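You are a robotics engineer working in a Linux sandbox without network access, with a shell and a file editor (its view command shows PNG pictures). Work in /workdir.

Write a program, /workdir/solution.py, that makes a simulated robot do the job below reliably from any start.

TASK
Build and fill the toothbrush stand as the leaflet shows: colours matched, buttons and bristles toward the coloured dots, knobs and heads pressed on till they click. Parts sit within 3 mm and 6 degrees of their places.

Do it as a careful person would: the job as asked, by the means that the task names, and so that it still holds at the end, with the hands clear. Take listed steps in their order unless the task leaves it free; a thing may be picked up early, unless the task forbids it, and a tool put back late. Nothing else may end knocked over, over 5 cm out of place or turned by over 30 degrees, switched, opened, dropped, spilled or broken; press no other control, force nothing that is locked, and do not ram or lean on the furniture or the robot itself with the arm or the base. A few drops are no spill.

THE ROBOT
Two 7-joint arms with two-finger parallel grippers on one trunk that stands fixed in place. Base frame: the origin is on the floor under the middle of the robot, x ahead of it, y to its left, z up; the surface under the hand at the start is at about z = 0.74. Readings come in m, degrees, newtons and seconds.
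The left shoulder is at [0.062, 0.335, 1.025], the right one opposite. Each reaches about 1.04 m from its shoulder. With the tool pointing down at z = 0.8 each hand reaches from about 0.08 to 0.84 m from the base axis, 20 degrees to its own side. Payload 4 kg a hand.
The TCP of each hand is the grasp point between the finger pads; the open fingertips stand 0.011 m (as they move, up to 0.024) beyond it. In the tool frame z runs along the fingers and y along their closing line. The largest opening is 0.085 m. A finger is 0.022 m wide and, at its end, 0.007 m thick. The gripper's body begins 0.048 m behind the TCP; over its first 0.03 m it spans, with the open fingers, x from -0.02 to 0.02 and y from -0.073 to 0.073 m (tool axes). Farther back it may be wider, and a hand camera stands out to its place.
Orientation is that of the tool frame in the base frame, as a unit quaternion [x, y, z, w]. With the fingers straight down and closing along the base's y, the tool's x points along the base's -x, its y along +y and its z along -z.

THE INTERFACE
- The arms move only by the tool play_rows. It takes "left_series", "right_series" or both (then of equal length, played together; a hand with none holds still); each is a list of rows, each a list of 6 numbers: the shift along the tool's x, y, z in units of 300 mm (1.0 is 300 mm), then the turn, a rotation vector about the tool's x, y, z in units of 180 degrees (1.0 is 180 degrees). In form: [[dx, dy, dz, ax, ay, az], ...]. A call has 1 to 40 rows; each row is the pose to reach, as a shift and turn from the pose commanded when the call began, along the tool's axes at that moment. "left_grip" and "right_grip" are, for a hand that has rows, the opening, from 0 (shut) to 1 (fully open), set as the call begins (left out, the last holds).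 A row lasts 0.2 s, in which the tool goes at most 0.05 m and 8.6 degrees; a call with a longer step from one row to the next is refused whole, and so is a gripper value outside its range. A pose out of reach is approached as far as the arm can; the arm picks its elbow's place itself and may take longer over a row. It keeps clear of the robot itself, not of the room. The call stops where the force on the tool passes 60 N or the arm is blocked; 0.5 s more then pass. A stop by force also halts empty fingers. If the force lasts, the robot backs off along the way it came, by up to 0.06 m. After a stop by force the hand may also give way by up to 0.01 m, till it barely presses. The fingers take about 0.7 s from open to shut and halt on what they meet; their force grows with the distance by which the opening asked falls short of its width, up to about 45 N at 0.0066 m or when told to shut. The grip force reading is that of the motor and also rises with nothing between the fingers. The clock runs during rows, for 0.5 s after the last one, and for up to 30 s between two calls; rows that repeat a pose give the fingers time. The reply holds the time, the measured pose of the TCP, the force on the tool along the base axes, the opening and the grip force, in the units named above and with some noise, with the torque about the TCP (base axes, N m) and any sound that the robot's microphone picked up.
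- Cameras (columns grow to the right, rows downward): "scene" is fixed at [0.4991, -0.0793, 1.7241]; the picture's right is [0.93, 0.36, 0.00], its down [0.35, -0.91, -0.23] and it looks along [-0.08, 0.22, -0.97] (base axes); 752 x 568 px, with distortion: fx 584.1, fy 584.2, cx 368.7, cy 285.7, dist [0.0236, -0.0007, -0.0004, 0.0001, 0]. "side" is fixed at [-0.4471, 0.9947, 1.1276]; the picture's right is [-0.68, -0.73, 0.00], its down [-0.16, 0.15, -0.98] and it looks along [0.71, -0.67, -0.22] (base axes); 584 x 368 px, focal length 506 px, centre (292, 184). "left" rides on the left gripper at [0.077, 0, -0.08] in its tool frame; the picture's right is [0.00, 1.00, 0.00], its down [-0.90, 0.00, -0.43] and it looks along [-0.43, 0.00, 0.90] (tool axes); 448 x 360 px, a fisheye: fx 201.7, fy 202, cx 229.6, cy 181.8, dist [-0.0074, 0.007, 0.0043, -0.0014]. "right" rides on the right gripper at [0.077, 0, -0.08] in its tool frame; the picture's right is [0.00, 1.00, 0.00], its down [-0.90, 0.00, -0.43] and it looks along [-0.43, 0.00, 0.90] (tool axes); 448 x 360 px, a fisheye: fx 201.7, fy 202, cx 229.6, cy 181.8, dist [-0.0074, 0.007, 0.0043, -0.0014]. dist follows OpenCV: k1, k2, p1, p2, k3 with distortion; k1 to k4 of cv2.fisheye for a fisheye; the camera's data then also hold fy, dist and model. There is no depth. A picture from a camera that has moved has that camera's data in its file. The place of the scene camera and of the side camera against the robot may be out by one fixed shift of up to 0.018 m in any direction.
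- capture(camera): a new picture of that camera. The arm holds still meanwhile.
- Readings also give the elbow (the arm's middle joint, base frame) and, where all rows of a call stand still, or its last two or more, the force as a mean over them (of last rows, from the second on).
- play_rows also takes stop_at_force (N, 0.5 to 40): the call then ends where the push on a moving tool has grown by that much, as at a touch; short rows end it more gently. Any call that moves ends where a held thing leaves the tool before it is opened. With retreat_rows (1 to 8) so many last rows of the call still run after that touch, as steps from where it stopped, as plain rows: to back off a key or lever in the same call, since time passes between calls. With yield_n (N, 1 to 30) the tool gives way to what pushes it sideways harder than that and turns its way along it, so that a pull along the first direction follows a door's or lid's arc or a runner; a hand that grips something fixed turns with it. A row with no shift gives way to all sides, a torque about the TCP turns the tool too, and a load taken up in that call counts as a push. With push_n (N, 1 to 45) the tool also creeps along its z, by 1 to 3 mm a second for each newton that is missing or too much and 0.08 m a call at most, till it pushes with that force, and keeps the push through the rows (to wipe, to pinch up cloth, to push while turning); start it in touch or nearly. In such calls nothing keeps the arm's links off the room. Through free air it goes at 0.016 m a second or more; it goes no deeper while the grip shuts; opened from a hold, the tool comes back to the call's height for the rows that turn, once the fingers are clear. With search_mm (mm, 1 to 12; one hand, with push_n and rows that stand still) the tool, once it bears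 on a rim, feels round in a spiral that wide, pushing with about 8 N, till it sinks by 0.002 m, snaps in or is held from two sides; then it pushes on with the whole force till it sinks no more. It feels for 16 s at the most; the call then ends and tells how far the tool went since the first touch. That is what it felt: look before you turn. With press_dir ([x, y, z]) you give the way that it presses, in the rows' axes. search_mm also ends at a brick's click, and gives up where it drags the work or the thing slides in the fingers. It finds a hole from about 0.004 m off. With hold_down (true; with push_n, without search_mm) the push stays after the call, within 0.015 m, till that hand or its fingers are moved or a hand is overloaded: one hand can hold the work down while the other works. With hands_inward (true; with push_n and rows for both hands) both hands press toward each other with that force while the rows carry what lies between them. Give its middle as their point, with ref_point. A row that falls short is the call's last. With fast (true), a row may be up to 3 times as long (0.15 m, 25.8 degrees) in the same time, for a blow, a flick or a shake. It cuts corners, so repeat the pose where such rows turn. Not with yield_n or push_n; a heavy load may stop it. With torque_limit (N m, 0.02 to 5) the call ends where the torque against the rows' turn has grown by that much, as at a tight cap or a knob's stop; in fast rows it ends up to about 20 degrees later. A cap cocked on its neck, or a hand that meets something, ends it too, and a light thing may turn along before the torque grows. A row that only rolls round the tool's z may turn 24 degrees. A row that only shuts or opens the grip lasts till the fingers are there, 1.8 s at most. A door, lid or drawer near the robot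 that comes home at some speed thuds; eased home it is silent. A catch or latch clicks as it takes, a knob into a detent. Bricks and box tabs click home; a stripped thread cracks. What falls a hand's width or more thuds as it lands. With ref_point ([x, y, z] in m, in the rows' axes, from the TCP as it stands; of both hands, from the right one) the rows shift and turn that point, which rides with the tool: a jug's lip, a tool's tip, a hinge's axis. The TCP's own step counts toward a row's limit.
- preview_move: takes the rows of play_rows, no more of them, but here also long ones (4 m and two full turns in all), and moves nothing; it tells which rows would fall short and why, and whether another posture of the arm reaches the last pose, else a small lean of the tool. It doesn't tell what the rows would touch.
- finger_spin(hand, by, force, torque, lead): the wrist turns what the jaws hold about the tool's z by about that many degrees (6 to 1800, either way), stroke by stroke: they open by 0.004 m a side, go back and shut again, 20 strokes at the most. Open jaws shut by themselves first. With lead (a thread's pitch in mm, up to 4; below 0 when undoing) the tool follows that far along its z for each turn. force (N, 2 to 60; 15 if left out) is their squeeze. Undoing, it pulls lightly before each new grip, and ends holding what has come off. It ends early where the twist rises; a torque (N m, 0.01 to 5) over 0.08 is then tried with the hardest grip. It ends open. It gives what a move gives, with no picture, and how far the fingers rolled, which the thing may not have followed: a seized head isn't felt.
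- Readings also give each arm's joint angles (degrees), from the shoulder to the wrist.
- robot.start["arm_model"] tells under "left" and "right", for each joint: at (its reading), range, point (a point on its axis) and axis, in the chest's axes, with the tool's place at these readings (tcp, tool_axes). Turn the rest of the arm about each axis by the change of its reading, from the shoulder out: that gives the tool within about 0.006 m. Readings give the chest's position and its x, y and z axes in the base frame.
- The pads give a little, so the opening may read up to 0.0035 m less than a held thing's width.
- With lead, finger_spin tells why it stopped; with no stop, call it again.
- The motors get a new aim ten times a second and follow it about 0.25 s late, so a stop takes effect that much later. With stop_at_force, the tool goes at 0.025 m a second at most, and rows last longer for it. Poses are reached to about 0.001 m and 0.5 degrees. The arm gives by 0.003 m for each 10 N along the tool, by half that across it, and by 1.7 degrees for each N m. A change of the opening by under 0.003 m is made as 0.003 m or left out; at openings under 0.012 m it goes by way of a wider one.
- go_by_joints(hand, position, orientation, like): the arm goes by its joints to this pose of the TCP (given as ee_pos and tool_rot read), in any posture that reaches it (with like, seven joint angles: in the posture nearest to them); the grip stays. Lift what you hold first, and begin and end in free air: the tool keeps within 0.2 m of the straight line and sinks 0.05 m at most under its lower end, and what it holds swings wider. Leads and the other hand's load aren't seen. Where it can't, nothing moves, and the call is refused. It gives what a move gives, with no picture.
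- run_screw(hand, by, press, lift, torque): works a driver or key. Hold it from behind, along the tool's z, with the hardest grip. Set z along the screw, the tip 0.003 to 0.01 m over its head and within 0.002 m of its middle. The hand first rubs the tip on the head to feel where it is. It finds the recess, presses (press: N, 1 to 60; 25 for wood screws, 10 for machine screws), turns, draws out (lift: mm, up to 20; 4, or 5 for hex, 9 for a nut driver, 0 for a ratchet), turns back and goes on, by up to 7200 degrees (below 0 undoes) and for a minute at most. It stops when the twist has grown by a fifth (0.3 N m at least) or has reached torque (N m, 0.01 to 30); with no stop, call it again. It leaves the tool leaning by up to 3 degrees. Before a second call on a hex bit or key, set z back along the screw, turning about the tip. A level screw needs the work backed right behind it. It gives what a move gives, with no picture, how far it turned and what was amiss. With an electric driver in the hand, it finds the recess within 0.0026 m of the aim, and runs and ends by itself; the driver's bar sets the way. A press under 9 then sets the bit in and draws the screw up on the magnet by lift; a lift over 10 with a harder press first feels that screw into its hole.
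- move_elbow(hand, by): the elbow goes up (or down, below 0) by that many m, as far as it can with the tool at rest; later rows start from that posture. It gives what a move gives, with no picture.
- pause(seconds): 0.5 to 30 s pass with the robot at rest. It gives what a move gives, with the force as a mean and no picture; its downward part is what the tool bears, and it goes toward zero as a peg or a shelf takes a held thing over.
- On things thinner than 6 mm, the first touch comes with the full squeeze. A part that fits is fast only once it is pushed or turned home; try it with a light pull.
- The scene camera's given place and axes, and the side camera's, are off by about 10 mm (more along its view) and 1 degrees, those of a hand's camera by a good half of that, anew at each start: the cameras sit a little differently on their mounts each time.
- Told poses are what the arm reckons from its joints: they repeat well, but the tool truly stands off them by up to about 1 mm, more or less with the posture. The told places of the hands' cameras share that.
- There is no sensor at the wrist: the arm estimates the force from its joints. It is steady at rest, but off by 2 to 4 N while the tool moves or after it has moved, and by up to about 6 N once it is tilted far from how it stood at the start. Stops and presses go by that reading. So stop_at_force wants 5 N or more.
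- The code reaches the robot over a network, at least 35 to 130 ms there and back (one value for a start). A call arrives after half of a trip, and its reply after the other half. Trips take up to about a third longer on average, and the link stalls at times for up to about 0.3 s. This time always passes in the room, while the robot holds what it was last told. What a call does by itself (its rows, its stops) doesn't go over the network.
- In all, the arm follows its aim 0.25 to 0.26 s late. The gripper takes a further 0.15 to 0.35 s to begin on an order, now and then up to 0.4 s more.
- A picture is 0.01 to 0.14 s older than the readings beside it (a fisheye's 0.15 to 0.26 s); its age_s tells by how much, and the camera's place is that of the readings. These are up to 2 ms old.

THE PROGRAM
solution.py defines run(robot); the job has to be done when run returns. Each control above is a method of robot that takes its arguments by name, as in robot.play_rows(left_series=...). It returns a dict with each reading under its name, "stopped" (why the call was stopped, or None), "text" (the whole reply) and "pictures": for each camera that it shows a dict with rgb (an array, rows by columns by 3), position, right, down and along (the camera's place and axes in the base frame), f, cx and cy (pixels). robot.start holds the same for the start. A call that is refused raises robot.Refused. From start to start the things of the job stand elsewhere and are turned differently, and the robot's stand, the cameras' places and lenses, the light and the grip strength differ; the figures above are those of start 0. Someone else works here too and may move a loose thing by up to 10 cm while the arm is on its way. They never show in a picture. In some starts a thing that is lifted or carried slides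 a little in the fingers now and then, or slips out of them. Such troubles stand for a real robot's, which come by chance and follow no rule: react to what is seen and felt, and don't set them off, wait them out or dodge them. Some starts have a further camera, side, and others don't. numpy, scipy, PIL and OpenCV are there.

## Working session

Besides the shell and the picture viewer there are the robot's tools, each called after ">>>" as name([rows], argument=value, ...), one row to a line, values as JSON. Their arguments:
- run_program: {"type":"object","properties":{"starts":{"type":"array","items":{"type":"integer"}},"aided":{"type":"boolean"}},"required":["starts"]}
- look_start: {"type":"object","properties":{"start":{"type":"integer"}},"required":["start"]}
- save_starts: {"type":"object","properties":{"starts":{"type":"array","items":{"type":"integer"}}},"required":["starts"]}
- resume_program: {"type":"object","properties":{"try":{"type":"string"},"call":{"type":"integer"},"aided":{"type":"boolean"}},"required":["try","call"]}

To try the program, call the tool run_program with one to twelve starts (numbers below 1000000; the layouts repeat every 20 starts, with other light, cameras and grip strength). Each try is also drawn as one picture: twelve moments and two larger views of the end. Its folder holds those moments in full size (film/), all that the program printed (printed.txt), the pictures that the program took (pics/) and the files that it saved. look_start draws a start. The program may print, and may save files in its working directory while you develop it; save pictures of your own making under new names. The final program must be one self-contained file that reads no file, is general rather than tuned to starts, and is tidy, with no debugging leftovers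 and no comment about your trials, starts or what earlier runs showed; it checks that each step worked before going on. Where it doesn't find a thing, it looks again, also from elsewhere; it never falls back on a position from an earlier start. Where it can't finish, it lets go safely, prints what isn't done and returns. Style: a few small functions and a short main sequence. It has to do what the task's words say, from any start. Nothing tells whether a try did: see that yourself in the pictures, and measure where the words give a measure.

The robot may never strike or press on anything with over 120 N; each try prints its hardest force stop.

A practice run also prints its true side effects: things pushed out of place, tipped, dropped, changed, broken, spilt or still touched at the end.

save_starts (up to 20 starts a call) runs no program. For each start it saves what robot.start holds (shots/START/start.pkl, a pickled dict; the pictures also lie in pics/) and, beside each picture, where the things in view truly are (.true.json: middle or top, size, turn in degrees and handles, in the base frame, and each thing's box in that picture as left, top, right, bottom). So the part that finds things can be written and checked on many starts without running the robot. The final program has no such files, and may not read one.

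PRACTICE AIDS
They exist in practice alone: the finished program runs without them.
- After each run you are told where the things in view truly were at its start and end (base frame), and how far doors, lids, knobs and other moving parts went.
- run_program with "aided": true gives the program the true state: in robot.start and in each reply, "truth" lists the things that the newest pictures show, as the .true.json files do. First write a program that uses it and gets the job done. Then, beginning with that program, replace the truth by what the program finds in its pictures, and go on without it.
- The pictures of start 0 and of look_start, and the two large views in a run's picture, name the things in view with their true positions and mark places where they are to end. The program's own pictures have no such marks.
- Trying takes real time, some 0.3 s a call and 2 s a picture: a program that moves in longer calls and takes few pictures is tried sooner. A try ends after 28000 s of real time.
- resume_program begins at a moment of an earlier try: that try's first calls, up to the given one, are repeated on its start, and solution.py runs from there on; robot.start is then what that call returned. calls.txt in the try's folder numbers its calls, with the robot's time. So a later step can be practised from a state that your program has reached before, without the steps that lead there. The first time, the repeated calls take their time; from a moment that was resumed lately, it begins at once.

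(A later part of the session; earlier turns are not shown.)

```bash
cd /workdir && ./lg 053_start159 110 480 | grep -v " fit \| view " | cut -c1-190 | head -170
```

```text
 110 172 ===== green cup [566.6 349.2 740.9][ 0. -0. -0.]
 110 172 plan green cup left grip [180. -8.] key -180 -8 turn 270 tilt 0 > False
 112 176 l play {'left_grip': 0.659} [569.7 348.5 947.6] F [ 1. -0.2 -0.8] w56.9 g0 q3467 [ 9. 72. 79. 6.] ey323 
 114 177 plan green cup left grip [180. -8.] key -180 -8 turn 270 tilt 0 > False
 116 180 l play {'left_grip': 0.659} [571.9 349.2 947.7] F [-0.8 0.1 -0.9] w56.9 g0 q3467 [ 9. 71. 79. 6.] ey323 
 118 186 l play {'stop_at_force': 7} [572. 349.3 840.5] F [ 0.5 0. -0.3] w56.9 g0 q3467 [ 8. 80. 64. 7.] ey323 
 119 189 l play {'stop_at_force': 7} [571.9 349.3 777.4] F [ 0.5 -0.1 -0.3] w56.9 g0 q3467 [ 8. 82. 56. 7.] ey324 
 119 189 gap 0.2
 122 192 l play {'left_grip': 0.0} [572.2 350. 777.8] F [ 2.1 -0.2 -0.6] w37.8 g45 q3467 [ 8. 82. 56. 7.] ey323 
 123 195 TROUBLE in put it slipped out of the fingers
 125 198 l play {'left_grip': 1.0} [ 533.9 295. 1060.2] F [ 1.8 -0.8 0. ] w85.0 g0 q3467 [ 4. 67. 92. 23.] ey307 
 135 214 search green cup [536.9 270.3 760.8][178.1 -1. 177.4]
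 137 217 l play {'left_grip': 1.0} [ 504.8 401.3 1059.4] F [ 2.1 -0.3 -1.1] w85.0 g0 q3467 [ 34. 81. 82. -85.] ey299 
 146 231 search green cup [537.1 270.4 760.8][-179.5 -1.1 -179.9]
 146 231 PRINT green cup: it slipped out of the fingers
 147 234 l play {'left_grip': 1.0} [500.4 236.9 940. ] F [ 2.6 0.6 -0.8] w85.0 g0 q3467 [-31. 94. 62. 110.] ey368 
 149 237 l go_b [ 379.6 400.6 1100.3] F [1. 0. 0.3] w85.0 g0 q3467 [ -3. 94. 83. 123.] ey339 
 149 237 TROUBLE in approach no hand can take it to its place
 149 237 plan green cup left grip [240. 44.] key 120 -135 turn -105 tilt 180 > (90, array([367., 448., 759.]))
 149 237 plan green cup left grip [240. 44.] key 120 -135 turn -105 tilt 180 > (90, array([367., 448., 759.]))
 152 247 l play {'left_grip': 0.659} [530.7 258.8 947.6] F [ 1.7 -1.2 -2.8] w56.6 g0 q3467 [ 17. 102. 59. -118.] ey170 
 154 248 plan green cup left grip [238. 44.] key 120 -135 turn -105 tilt 180 > (90, array([367., 448., 759.]))
 156 250 l play {'left_grip': 0.659} [531.5 258.3 947.7] F [ 1.2 -1. -2.6] w56.6 g0 q3467 [ 17. 103. 58. -119.] ey170 
 158 256 l play {'stop_at_force': 7} [530.6 257.6 838.9] F [ 2.6 -0.1 -2.4] w56.6 g0 q3467 [ 19. 107. 44. -131.] ey113 
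 159 260 l play {'stop_at_force': 7} [530.8 258.5 769.2] F [ 1.1 -0.5 -2.2] w56.6 g0 q3467 [ 22. 108. 37. -139.] ey74 
 159 260 gap -0.7
 160 261 l play {'left_grip': 0.0} [530.7 257.8 770. ] F [ 1.2 0. -2.1] w37.8 g46 q3467 [ 22. 108. 37. -138.] ey74 
 164 268 inhand [ 0. -0. 0.] [ 0. 0. -0.]
 166 272 l play {'stop_at_force': 7} [369.9 458.2 772.3] F [-0.3 0.8 2.8] w37.8 g46 q3467 [-20. 89. 74. -7.] ey617 ['stopped in row 9 (left hand): TOUCH']
 166 272 gap 3.7
 167 273 l play {'left_grip': 0.659} [369.9 458.2 772.3] F [-0.5 0.6 2.4] w55.8 g0 q3467 [-20. 89. 74. -7.] ey617 
 170 277 l play {'left_grip': 1.0} [ 369.8 457.3 1060.1] F [ 0.1 0.1 -0.7] w85.0 g0 q3467 [-24. 76. 110. -16.] ey526 
 182 296 search green cup [368.4 447. 756.8][-150.1 88.3 -21.3]
 184 299 l play {'left_grip': 1.0} [ 295. 531.5 1059.8] F [ 1.6 -0.8 -1.1] w85.0 g0 q3467 [-12. 103. 76. -90.] ey338 
 195 314 search green cup [368.8 447.2 757.8][172.7 89.8 -58.7]
 197 322 l go_b [ 380.1 400.2 1099.9] F [-1.5 0.1 -1.2] w85.0 g0 q3467 [-11. 94. 84. 122.] ey342 
 197 322 TROUBLE in approach no hand can take it to its place
 197 322 plan green cup right grip [-30. 8.] key -30 8 turn -60 tilt 0 > False
 197 322 plan green cup right grip [-105. 0.] key -105 0 turn 0 tilt 0 > False
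 197 322 plan green cup right grip [-15. 8.] key -15 8 turn -75 tilt 0 > False
 197 322 plan green cup left grip [45. 0.] key 45 0 turn 30 tilt 0 > False
 197 322 plan green cup right grip [-218. 38.] key 15 -50 turn -120 tilt 90 > (0, array([ 560., -360., 741.]))
 197 322 plan green cup left grip [230. 40.] key 0 -50 turn -105 tilt 90 > (0, array([560., 240., 741.]))
 197 322 plan green cup right grip [-50. 40.] key 0 -50 turn 135 tilt 90 > (0, array([ 400., -240., 741.]))
 197 322 plan green cup left grip [50. 40.] key 0 -50 turn -105 tilt 90 > (0, array([560., 240., 741.]))
 197 322 plan green cup right grip [-270. 40.] key 0 -50 turn -165 tilt 90 > (0, array([ 360., -360., 741.]))
 197 322 plan green cup right grip [-270. 40.] key 0 -50 turn -105 tilt 90 > (0, array([ 560., -360., 741.]))
 197 322 plan green cup left grip [270. 40.] key 0 -50 turn -105 tilt 90 > (0, array([560., 240., 741.]))
 197 322 plan green cup right grip [-102. -38.] key 165 50 turn -45 tilt 90 > (0, array([320., -80., 741.]))
 197 322 plan green cup right grip [-90. 40.] key 0 -50 turn 135 tilt 90 > (0, array([ 400., -240., 741.]))
 197 322 plan green cup left grip [102. 38.] key 15 -50 turn -120 tilt 90 > (0, array([560., 240., 741.]))
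 197 322 plan green cup left grip [90. 40.] key 0 -50 turn -105 tilt 90 > (0, array([560., 120., 741.]))
 197 322 plan green cup left grip [102. -38.] key -165 50 turn 30 tilt 90 > (0, array([320., -80., 741.]))
 197 322 plan green cup right grip [-180. -45.] key -180 45 turn 285 tilt 90 > (0, array([ 360., -360., 741.]))
 197 322 plan green cup right grip [-168. -38.] key -165 50 turn 105 tilt 90 > (0, array([ 400., -240., 741.]))
 197 322 plan green cup left grip [51. 5.] key -180 95 turn 0 tilt 90 > (90, array([560., 251., 759.]))
 197 322 plan green cup left grip [51. 5.] key -180 95 turn 0 tilt 90 > (90, array([560., 251., 759.]))
 199 338 l play {'left_grip': 0.659} [366.7 444.8 899.9] F [ 0.7 0.5 -2.1] w56.6 g0 q3467 [ -9. 116. 50. 150.] ey399 
 201 340 plan green cup left grip [52. 5.] key -180 95 turn 0 tilt 90 > (90, array([560., 251., 759.]))
 203 342 l play {'left_grip': 0.659} [367.3 445.5 899.7] F [ 0.3 -0.4 -0.8] w56.6 g0 q3467 [ -9. 116. 50. 150.] ey399 
 205 348 l play {'stop_at_force': 7} [366.2 444.9 791.1] F [ 0.4 1.5 -1.1] w56.6 g0 q3467 [ -8. 124. 29. 147.] ey441 
 206 349 l play {'stop_at_force': 7} [366. 445. 776.2] F [ 1.8 -0.3 -0.9] w56.6 g0 q3467 [ -8. 124. 27. 147.] ey447 
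 206 349 gap -0.5
 207 351 l play {'left_grip': 0.0} [366.1 445.3 776.5] F [0.1 0.4 0.2] w37.4 g45 q3467 [ -8. 124. 27. 147.] ey449 
 211 356 inhand [-1.2 0.2 -0.3] [-0. 0. 0.]
 213 360 l play {'stop_at_force': 7} [560.2 246.6 776.4] F [0.2 1.1 0.6] w37.4 g45 q3467 [-5. 94. 40. 85.] ey319 ['stopped in row 9 (left hand): TOUCH']
 213 360 gap 2.6
 214 361 l play {'left_grip': 0.659} [560.2 246.6 776.4] F [0.3 0.9 0.1] w56.9 g0 q3467 [-5. 94. 40. 85.] ey319 
 216 365 l play {'left_grip': 1.0} [ 558.9 247.4 1060.1] F [-0.3 0. -0.1] w85.0 g0 q3467 [-7. 69. 84. 82.] ey329 
 225 379 search green cup [549.7 248.6 756.5][-87.2 85.1 1.2]
 227 381 l play {'left_grip': 1.0} [ 540.1 359.2 1060.4] F [ 1.2 0.1 -2.1] w85.0 g0 q3467 [ 37. 74. 85. -84.] ey276 
 236 395 search green cup [550.1 226.8 757.5][ -80.7 85.6 -169.8]
 236 395 TROUBLE in approach no hand can take it to its place
 236 395 plan green cup right grip [-30. 8.] key -30 8 turn -60 tilt 0 > False
 236 395 plan green cup right grip [-105. 0.] key -105 0 turn 0 tilt 0 > False
 236 395 plan green cup left grip [345. 8.] key -15 8 turn -75 tilt 0 > False
 236 395 plan green cup right grip [-15. 8.] key -15 8 turn -75 tilt 0 > False
 236 395 plan green cup left grip [102. 43.] key 15 -50 turn -105 tilt 90 > (0, array([360., 440., 741.]))
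 236 395 plan green cup left grip [102. 43.] key 15 -50 turn -105 tilt 90 > (0, array([360., 440., 741.]))
 238 405 l play {'left_grip': 0.659} [554. 257.1 927.4] F [ 1.3 -0.2 3.9] w56.6 g0 q3467 [-26. 75. 79. 102.] ey487 
 240 406 plan green cup left grip [102. 43.] key 15 -50 turn -105 tilt 90 > (0, array([360., 440., 741.]))
 242 408 l play {'left_grip': 0.659} [554.3 257.9 929.2] F [ 0.8 -1.2 2.3] w56.6 g0 q3467 [-25. 75. 79. 102.] ey483 
 244 415 l play {'stop_at_force': 7} [554.1 257.5 818.9] F [ 1.3 -1.2 2.2] w56.6 g0 q3467 [-24. 78. 69. 108.] ey500 
 245 417 l play {'stop_at_force': 7} [554.2 257.9 774.4] F [0.2 1.2 3.2] w56.6 g0 q3467 [-24. 78. 65. 110.] ey506 
 245 417 gap 0.3
 246 419 l play {'left_grip': 0.0} [554.2 258. 774.3] F [-0.1 1.2 3.2] w37.8 g45 q3467 [-24. 78. 65. 110.] ey506 
 251 430 inhand [-0.4 0.1 -0. ] [ 0.1 -1. -0.1]
 253 433 l play {'stop_at_force': 7} [360.9 459. 768.5] F [ 0. -1.6 9.5] w37.8 g45 q3467 [ 18. 102. 76. -4.] ey558 
 253 433 gap 2.3
 254 435 l play {'left_grip': 0.659} [360.7 459.1 768.5] F [ 0.5 -0.9 3.5] w56.9 g0 q3467 [ 18. 102. 76. -4.] ey558 
 256 438 l play {'left_grip': 1.0} [ 360.9 458.8 1060.8] F [0.4 0.2 1.3] w85.0 g0 q3467 [ 22. 90. 108. -28.] ey450 
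 269 460 search green cup [360.8 441.5 761.1][-177.3 -0.7 179.9]
 271 463 l play {'left_grip': 1.0} [ 289.5 524. 1060.1] F [ 2.4 -0.4 -0.4] w85.0 g0 q3467 [ 23. 105. 76. -90.] ey333 
 281 478 search green cup [360.7 441.6 761.3][-177.6 -0.2 -179.9]
 281 478 TROUBLE in approach no hand can take it to its place
 281 478 plan green cup left grip [258. -45.] key 105 135 turn -270 tilt 180 > (90, array([567., 248., 759.]))
 281 478 plan green cup left grip [258. -45.] key 105 135 turn -270 tilt 180 > (90, array([567., 248., 759.]))
 284 489 l play {'left_grip': 0.659} [363.5 455.2 899.9] F [ 0.8 -0.6 1.9] w56.6 g0 q3467 [ 13. 96. 87. -16.] ey496 
 286 490 plan green cup left grip [258. -45.] key 105 135 turn -270 tilt 180 > (90, array([567., 248., 759.]))
 288 493 l play {'left_grip': 0.659} [363.1 456.2 900. ] F [ 1. -0.4 2.2] w56.6 g0 q3467 [ 13. 96. 87. -16.] ey497 
 290 499 l play {'stop_at_force': 7} [363.2 455.6 790. ] F [ 0.8 -1.8 2.8] w56.6 g0 q3467 [ 11. 98. 75. -10.] ey537 
 291 500 l play {'stop_at_force': 7} [363.4 456.1 770. ] F [ 1.4 -0.6 1. ] w56.6 g0 q3467 [11. 98. 73. -9.] ey544 
 291 500 gap -0.1
 292 502 l play {'left_grip': 0.0} [363.4 456.2 769.8] F [ 1.5 -0.2 1.7] w37.4 g45 q3467 [11. 98. 73. -9.] ey545 
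 298 514 inhand [-0. -0. 0.] [-0. -0. -0.]
 300 517 l play {'stop_at_force': 7} [569.3 257.4 776.8] F [-0.2 1.1 2.2] w37.1 g46 q3467 [-49. 64. 76. 136.] ey552 ['stopped in row 8 (left hand): TOUCH']
 300 517 gap 8.4
 302 519 l play {'stop_at_force': 7} [570.1 257.3 776.6] F [ 1.2 -1. 2.5] w37.1 g46 q3467 [-49. 64. 77. 137.] ey553 ['stopped in row 5 (left hand): TOUCH']
 302 519 gap 8.2
 304 522 l play {'stop_at_force': 7} [568.7 257.1 776.6] F [ 1. -0.7 2.7] w37.1 g45 q3467 [-49. 64. 76. 136.] ey553 ['stopped in row 4 (left hand): TOUCH']
 304 522 gap 8.2
 306 524 l play {'stop_at_force': 7} [570.4 256.4 776.3] F [-1.1 -0.3 1.8] w37.1 g46 q3467 [-49. 63. 77. 136.] ey550 ['stopped in row 5 (left hand): TOUCH']
 306 524 gap 7.9
 308 526 l play {'stop_at_force': 7} [570.4 256.5 776.7] F [2.1 0.1 2.3] w37.1 g46 q3467 [-49. 64. 76. 137.] ey551 ['stopped in row 5 (left hand): TOUCH']
 308 526 gap 8.3
 310 528 l play {'stop_at_force': 7} [570.7 257.7 776.7] F [ 0.4 -0.5 2.5] w37.1 g46 q3467 [-49. 64. 76. 137.] ey553 ['stopped in row 4 (left hand): TOUCH']
 310 528 gap 8.3
 312 530 l play {'stop_at_force': 7} [570.2 258.5 776.6] F [0. 0.8 1.9] w37.1 g46 q3467 [-49. 64. 77. 136.] ey552 ['stopped in row 4 (left hand): TOUCH']
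 312 530 gap 8.2
 314 532 l play {'stop_at_force': 7} [568.7 257.2 776.5] F [ 1.3 -0.7 1.5] w37.1 g46 q3467 [-49. 64. 76. 137.] ey552 ['stopped in row 5 (left hand): TOUCH']
 314 532 gap 8.1
 316 535 l play {'stop_at_force': 7} [568.3 256.8 776.4] F [ 1. -0.5 2.6] w37.1 g45 q3467 [-49. 64. 76. 136.] ey552 ['stopped in row 5 (left hand): TOUCH']
 316 535 gap 8.0
 318 537 l play {'stop_at_force': 7} [569. 255.3 776.5] F [ 0.7 -0.5 3. ] w37.1 g46 q3467 [-49. 64. 76. 137.] ey552 ['stopped in row 5 (left hand): TOUCH']
 318 537 gap 8.1
 320 539 l play {'stop_at_force': 7} [570.8 255.7 776.5] F [-0.2 0.6 1.2] w37.1 g46 q3467 [-49. 64. 76. 136.] ey552 ['stopped in row 5 (left hand): TOUCH']
 320 539 gap 8.1
 322 542 l play {'stop_at_force': 7} [571.4 256.6 776.2] F [ 1.6 -0.4 2.6] w37.1 g45 q3467 [-49. 63. 77. 136.] ey551 ['stopped in row 4 (left hand): TOUCH']
 322 542 gap 7.8
 324 544 l play {'stop_at_force': 7} [572.3 258.1 776.4] F [ 1. -0.3 1.7] w37.1 g45 q3467 [-49. 63. 77. 136.] ey550 ['stopped in row 4 (left hand): TOUCH']
 324 544 gap 8.0
 326 546 l play {'stop_at_force': 7} [570.5 259. 776.4] F [-0.1 0.6 2.3] w37.1 g46 q3467 [-49. 63. 77. 137.] ey552 ['stopped in row 5 (left hand): TOUCH']
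 326 546 gap 8.0
 328 548 l play {'stop_at_force': 7} [569.1 258.8 776.6] F [1.3 1.3 1.4] w37.1 g46 q3467 [-49. 64. 76. 137.] ey554 ['stopped in row 5 (left hand): TOUCH']
 328 548 gap 8.2
 330 551 l play {'stop_at_force': 7} [568. 258.4 776.7] F [0.1 0.9 2.4] w37.1 g46 q3467 [-49. 64. 76. 137.] ey553 ['stopped in row 4 (left hand): TOUCH']
 330 551 gap 8.3
 331 552 l play {'left_grip': 0.659} [567.9 258.3 776.7] F [0.3 1. 2. ] w56.6 g0 q3467 [-49. 64. 76. 137.] ey553 
 333 558 l go_b [ 379.7 400.6 1099.6] F [ 1.9 -0.1 -1.1] w56.6 g0 q3467 [ -3. 94. 83. 123.] ey339 
 335 560 l play {'left_grip': 1.0} [ 380. 400.4 1099.5] F [ 1.9 -0.1 -1.1] w85.0 g0 q3467 [ -3. 94. 83. 123.] ey339 
 344 575 search green cup [567.4 244.8 760.8][-177.1 -2.4 -179.3]
 346 578 l play {'left_grip': 1.0} [ 546.3 356.2 1060.3] F [ 2.8 -1.8 -2.1] w85.0 g0 q3467 [ 36. 73. 85. -85.] ey277 
 355 592 search green cup [567.2 244.8 761.4][ 178.8 -0.1 -179.8]
 355 592 ===== blue cup [298.1 615.6 740.9][-0. 0. 0.]
 355 592 plan blue cup left grip [210. -8.] key -150 -8 turn 0 tilt 0 > False
 358 603 l play {'left_grip': 0.659} [299.6 616.8 900.1] F [ 1.9 -0.5 -1.4] w56.6 g0 q3467 [ 19. 106. 58. 26.] ey437 
 360 604 plan blue cup left grip [210. -8.] key -150 -8 turn 0 tilt 0 > False
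 362 607 l play {'left_grip': 0.659} [301. 619. 900.2] F [ 2.4 0.7 -0.7] w56.6 g0 q3467 [ 19. 105. 58. 26.] ey438 
 364 613 l play {'stop_at_force': 7} [300.5 619.7 792.3] F [0.9 0.5 0.2] w56.6 g0 q3467 [ 17. 112. 40. 30.] ey485 
 365 614 l play {'stop_at_force': 7} [300.3 619.9 777.6] F [0. 1.4 0.9] w56.6 g0 q3467 [ 16. 112. 38. 30.] ey493 
 365 614 gap 0.4
 368 617 l play {'left_grip': 0.0} [300.5 620. 778. ] F [0. 0.8 3.7] w37.8 g45 q3467 [ 16. 112. 38. 30.] ey493 
 372 623 inhand [-0.1 0.2 0.1] [-0. 0.1 0. ]
 374 627 l play {'stop_at_force': 7} [455.3 229. 785.8] F [1.3 0.1 1.2] w37.8 g45 q3467 [ 4. 107. 41. -31.] ey276 ['stopped in row 9 (left hand): TOUCH']
 374 627 gap 3.7
 375 628 l play {'left_grip': 0.659} [455.3 229. 785.8] F [ 0.9 -0.2 0.9] w56.9 g0 q3467 [ 4. 107. 41. -31.] ey276 
 378 631 ===== purple cup [282.1 348.1 740.9][-0. 0. -0.]
 378 631 plan purple cup left grip [180. -8.] key -180 -8 turn 285 tilt 0 > False
 380 634 l play {'left_grip': 0.659} [283.9 347.2 900.3] F [ 1.2 -0.1 -1.2] w56.9 g0 q3467 [ 4. 130. 50. 4.] ey335 
 382 635 plan purple cup left grip [180. -8.] key -180 -8 turn 285 tilt 0 > False
 384 638 l play {'left_grip': 0.659} [284.6 348.4 900.5] F [ 0.3 -1. -1.7] w56.9 g0 q3467 [ 5. 130. 50. 4.] ey335 
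 386 644 l play {'stop_at_force': 7} [285.4 348.1 791.9] F [ 2.1 -0.5 1.5] w56.9 g0 q3467 [ 3. 138. 24. 6.] ey340 
 387 646 l play {'stop_at_force': 7} [285.9 348.1 777.1] F [ 1.3 1.2 -0.3] w56.9 g0 q3467 [ 3. 139. 20. 7.] ey342 
 387 646 gap -0.1
 390 648 l play {'left_grip': 0.0} [285.5 348.2 777.2] F [ 0.5 0.9 -0.7] w37.8 g45 q3467 [ 3. 139. 20. 7.] ey343 
 393 654 inhand [0.3 0.6 0.9] [ 0. -0.1 -0. ]
 395 657 l play {'stop_at_force': 7} [454.3 69.6 785.1] F [ 0. 0.3 -0.4] w37.8 g46 q3467 [-14. 93. 50. 23.] ey197 ['stopped in row 9 (left hand): TOUCH']
 395 657 gap 2.9
 396 658 l play {'left_grip': 0.659} [454.3 69.6 785.1] F [-0.1 0.1 -0.4] w55.8 g0 q3467 [-14. 93. 50. 23.] ey196 
 399 661 ===== red cup [453.8 123.4 748.9][ 0.3 0. -0. ]
```

```bash
cd /workdir && cat src/g_job.py
```

```text
# ------------------------------------------------------------------ the job

STEPS = (["cup"], ["post"], ["rail"], ["knob"], ["handle"], ["head"], ["beaker", "timer", "tube"])
PECKS = np.vstack([np.zeros((2, 3)), ring(1, 0, count=6)[:, :3], ring(2, 0, count=8)[:, :3]])


def relocate(bench, part, arm):
    """Find the part anew from where the hand is: where it was, then nearby, then from other sides."""
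    view, spot = arm.look(), spot_of(part.pose)
    if tilt_of(part.pose):
        part.pose = likeliest(fallen([view], part, [part.pose]))
    else:
        part.pose = likeliest(standing([view], part, grid(spot, 0.008, 0.002), part.pose))
        if part.pose is None:
            part.pose = likeliest(standing([view], part, bench.free_spots(part, spot, 0.14)))
    if part.pose is None:
        bench.look_round(part, spot)


def same_place(part, pose):
    change = inv(pose) @ part.pose
    return norm(spot_of(change)) < 0.012 and abs(wrap(yaw_of(change), part.kind.period)) < 15


def approach(bench, part, spare=None):
    """Bring a hand over the part, until a new picture confirms where it is; returns the plan."""
    before = None
    for _ in range(9):
        if part.pose is None:
            bench.seek(part)
        plan = bench.plan(part, part.pose, spare)
        if plan is None:
            raise Blocked("no hand can take it to its place")
        confirmed = before is not None and plan.arm is bench.active and same_place(part, before)
        if not confirmed:
            bench.call(plan.arm)
        try:
            bench.hover(plan.arm, part.pose @ plan.grip)
        except Trouble:
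            part.tried.append(plan)
            raise
        plan.arm.grip(part.opening)
        if confirmed:
            return plan
        before = part.pose
        relocate(bench, part, plan.arm)
    raise Trouble("it is not where the pictures showed it")


def descend(bench, arm, hand):
    """Go straight down to a pose from above it; returns whether nothing was in the way."""
    arm.travel(raised(hand, arm.aim[2] - hand[2, 3]), bench.tops(), 0.02)
    return arm.feel(hand) <= 0.003 or arm.feel(hand) <= 0.003


def take(bench, part, plan):
    """Go down, see that a standing part is between the fingers, and grip."""
    arm, pose, fallen = plan.arm, part.pose, tilt_of(part.pose)
    if not descend(bench, arm, pose @ plan.grip):
        raise Trouble("something is in the fingers' way")
    if not fallen:
        spread = 1.5, 1.5, 0.1, 0.05, 0.05, 1
        pose, support = fit_pose([arm.look()], part.outline, pose, spread, upright(spot_of(pose)))
        if support < 0.4:
            raise Trouble("it is not between the fingers")
    if part.name == "tube":
        arm.grip_gently()
    else:
        arm.grip(0)
    if not arm.holds() or abs(arm.reading("width") - part.kind.width * MM) > (0.011 if fallen else 0.003):
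        raise Trouble("the fingers missed it")
    part.pose, part.hold, arm.clicked = pose, inv(arm.pose()) @ pose, False
    part.hold[1, 3] = inv(plan.grip)[1, 3]


def seen_in_hand(view, part):
    """The part's pose in the hand's frame, as the picture shows it; it may have slid or tilted between the pads."""
    def colour(poses):
        return (0.5 * (part.colour is not None) + (part.name == "tube")) * part.likeness(view, poses)

    hold, pose = part.hold, view.hand @ part.hold
    pivot = view.hand @ rigid([0, 0, part.kind.depth * MM], Rotation.from_euler("y", np.arctan2(*-hold[[0, 2], 2])))
    tilts = np.arange(-15, 16, 1.5)
    rolls = tilts if part.name == "head" else [0]
    poses, slides = variants(pose, pivot, np.arange(-3, 4, 1.5), [0], np.arange(-3, 22, 1.5), rolls, tilts, [0])
    outline, doubts = part.outline(apply(inv(pose), view.eye) / MM), 0.01 * norm(slides * [3, 1, 1, 1, 1, 1], axis=1)
    merits = np.concatenate([agreement(view, outline, chunk) + colour(chunk) for chunk in chunks(poses)]) - 0.5 * doubts
    # Each fit has a start, a share of the spread and a doubt that its merit has to outweigh.
    starts = [(pose, 0.25, 0), (pose, 1, 0.02)] + [(poses[k], 1, 0.12 + doubts[k]) for k in peaks(slides, merits, 4, 3)]
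    spread = np.array([1, 0.5, 1.5, 1 if part.name == "head" else 0.2, 1, 4 if part.name == "handle" else 0.2])
    fits = [(*fit_pose([view], part.outline, start, share * spread, pivot), doubt) for start, share, doubt in starts]
    pose, support, _ = max(fits, key=lambda fit: fit[1] + colour(fit[0][None]) - fit[2])
    return inv(view.hand) @ pose if support > 0.4 else hold


def carry(bench, part, arm, pose):
    """Bring the held part to a little above a pose and see how it then sits in the hand; returns the picture."""
    arm.travel(raised(pose @ inv(part.hold), (part.kind.lead + 42) * MM), bench.tops(part), norm(spot_of(part.hold)),
               max(0.1, (part.kind.steps[0][0] + 15) * MM))
    view = arm.look()
    if not arm.holds():
        raise Trouble("it slipped out of the fingers")
    part.hold = seen_in_hand(view, part)
    return view


def insert(arm, part, pose, tight=False):
    """Lower the held part to a pose, trying a little aside where it is caught. Returns whether it got there."""
    hand, gap = pose @ inv(part.hold), (part.kind.lead + 3) * MM
    for offset in PECKS:
        aside = upright(offset * MM) @ hand
        arm.go(arm.aim_for(raised(aside, gap + 0.004)))
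        reached = arm.feel(raised(aside, -0.004), 0.0025) < 0.001
        if tight and reached:
            return False
        if tight:
            arm.press(20)
        gap = arm.pose()[2, 3] - hand[2, 3]
        if gap < part.kind.slack * MM or arm.clicked:
            return True
    return False


def set_down(bench, part, arm, pose):
    """Stand the held part at a pose on the table or in its rack."""
    carry(bench, part, arm, pose)
    insert(arm, part, pose)
    arm.grip(part.opening)
    part.pose = pose


@contextmanager
def holding(bench, part, plan):
    """Take the part; where what is then done with it fails, it is set back or, if it has fallen, looked for."""
    arm = plan.arm
    part.tried.append(plan)
    take(bench, part, plan)
    try:
        yield
    except Trouble:
        if arm.holds():
            set_down(bench, part, arm, part.pose)
        else:
            part.pose = part.hold = None
            bench.look_round(part, arm.aim[:3])
            for other in bench.named(*next(step for step in STEPS if part.name in step)):
                other.placed &= other.name in ("knob", "head")  # it may have hit those that are not pressed on
        raise
    finally:
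        part.hold = None


def push_clear(bench, part):
    """Push the part into the open with the shut fingertips and look for it again; returns whether there was a way."""
    for arm, hand, push in itertools.islice(bench.ways_out(part), 6):
        bench.call(arm)
        bench.hover(arm, hand)
        arm.grip(0)
        if descend(bench, arm, hand):
            arm.feel(upright(push) @ hand_pose(arm.aim))
            bench.look_round(part, part.bulk().mean(0) + push)
            return True
    return False


def set_aside(bench, parts):
    """Set the first of these parts that can be moved down on a free place; returns whether there was one."""
    for part in parts:
        place = bench.spare_place(part)
        if place is not None:
            plan, fallen = approach(bench, part, place), tilt_of(part.pose)
            with holding(bench, part, plan):
                set_down(bench, part, plan.arm, place @ upright(yaw=plan.turn))
            if fallen:
                bench.look_round(part, spot_of(place))
            return True
    return False


def make_way(bench, part):
    """Move the part, or a neighbour that keeps the hands from it; failing that, look at it again."""
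    def gap(other):
        return cKDTree(part.bulk()[:, :2]).query(other.bulk()[:, :2])[0].min()

    near = [other for other in bench.parts
            if other is not part and other.pose is not None and not other.placed and gap(other) < 0.11]
    loose = sorted((other for other in near if not other.kind.rack), key=lambda other: -other.kind.pinch)
    racked = sorted((other for other in near if other.kind.rack), key=gap)
    if not (set_aside(bench, [part, *loose]) or push_clear(bench, part) or set_aside(bench, racked)):
        bench.look_round(part, part.bulk().mean(0))


def seen_goal(bench, part, view):
    """The part's place; that of a post or a head is on the socket or the shaft as the picture shows it."""
    goal = bench.goal(part)
    if part.name == "post":
        socket = rectangle(8.35, 8.35, 10)
        pose, support = fit_pose([view], lambda eye: socket, goal, (1.5, 1.5, 0.02, 0.02, 0.02, 0.02))
        goal = pose if support > 0.6 else goal
    if part.name == "head":
        handle = next(other for other in bench.named("handle") if other.colour == part.colour)
        pose, support = fit_pose([view], handle.body, handle.pose, (0.3, 0.3, 0.1, 1, 1, 0.1))
        goal[:2, 3] = apply(pose if support > 0.4 else handle.pose, 0.15 * UP)[:2]
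    return goal


def put(bench, part, plan):
    """Carry the held part to its place and put it in."""
    arm, turn = plan.arm, upright(yaw=plan.turn)
    for _ in range(3):
        view = carry(bench, part, arm, bench.goal(part) @ turn)
        if not bench.follow_base(view, [part.bulk(view.hand @ part.hold)]):
            bench.follow_base(arm.look(), guess=bench.find_base(arm))
            continue
        goal = seen_goal(bench, part, view) @ turn
        if insert(arm, part, goal, part.loose or part.name == "post"):
            part.pose = goal
            return
    raise Trouble("it does not go in")


def click(part, plan):
    """Press a part home from above with the shut fingertips."""
    arm, hand = plan.arm, part.pose @ plan.grip
    arm.grip(part.opening)
    arm.rise(arm.aim[2] + 0.045 - part.kind.depth * MM)
    arm.go(arm.aim_for(raised(hand, 0.05 - part.kind.depth * MM)))
    arm.grip(0)
    arm.feel(hand, 0.0025)
    arm.press(50)


def inspect(bench, part, arm):
    """Let go of the part and measure how it stands, a handle from the front; a brush may lean about its foot."""
    arm.grip(part.opening)
    bench.hover(arm, part.pose @ upright([-0.03, 0, 0]) @ part.grip() if part.name == "handle" else hand_pose(arm.aim))
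    view = arm.look()
    bench.follow_base(view, [part.bulk()])
    faced = face([view], part, part.pose) if part.name == "handle" else part.pose
    if abs(wrap(yaw_of(faced) - yaw_of(part.pose))) > 10:
        part.pose = faced
    turn = 4 if part.kind.period > 15 else 0.01
    spread = (0.5, 0.5, 0.1, 1, 1, turn) if part.name in ("handle", "head") else (2, 2, 0.1, 0.05, 0.05, turn)
    foot = raised(part.pose, -0.14 * (part.name == "head"))
    part.pose, support = fit_pose([view], part.outline, part.pose, spread, foot)
    if support < 0.52:
        raise Trouble("it is not seen in its place")


def sits(bench, part):
    """Whether the part is where the leaflet has it; its first tries have to be the more exact."""
    off = inv(bench.goal(part)) @ part.pose
    turn = abs(wrap(yaw_of(off), part.kind.period)) * (part.kind.period > 15)
    near = norm(spot_of(off)[:2]) < 0.003 and abs(off[2, 3]) < 0.004
    return near and not part.loose and turn < min(3 + 0.7 * len(part.tried), 5)


def move(bench, part, plan):
    """Take the part and put it in its place."""
    arm = plan.arm
    with holding(bench, part, plan):
        put(bench, part, plan)
    if part.loose and not arm.clicked:
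        click(part, plan)
    part.loose &= not arm.clicked
    part.placed = arm.clicked


def let_go(arm, part):
    """Open the hand and withdraw it; what it still holds is first lowered until it stands."""
    drop = arm.aim[2] - TABLE - (part.kind.pinch + part.kind.depth - 10) * MM
    if arm.holds() and drop > 0:
        with suppress(Trouble):
            arm.feel(raised(hand_pose(arm.aim), -drop))
    arm.grip(max(part.opening, arm.reading("width") + 0.012))
    arm.park()


def advance(bench, part):
    """Bring a part to its place or, where no hand can, make way for it."""
    try:
        plan = approach(bench, part)
    except Blocked:
        return make_way(bench, part)
    if not sits(bench, part):
        move(bench, part, plan)
    inspect(bench, part, plan.arm)
    part.placed |= sits(bench, part)


def install(bench, part):
    """Try a few times to get a part to its place, starting afresh where a step fails."""
    for _ in range(5):
        if part.placed:
            return
        try:
            advance(bench, part)
        except Trouble as trouble:
            print(f"{part}: {trouble}")
            let_go(bench.active, part)
            if isinstance(trouble, Lost):
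                return


def run(robot):
    bench = Bench(robot)
    try:
        bench.survey()
        for step in STEPS:
            parts = bench.named(*step)
            for part in 4 * parts:
                install(bench, part)
            if not all(part.placed for part in parts):
                raise Trouble("a part does not get to its place")
    except Trouble as trouble:
        print(f"Stopped: {trouble}. Not done: {', '.join(str(part) for part in bench.parts if not part.placed)}")
    bench.active.rise(HIGH)
```

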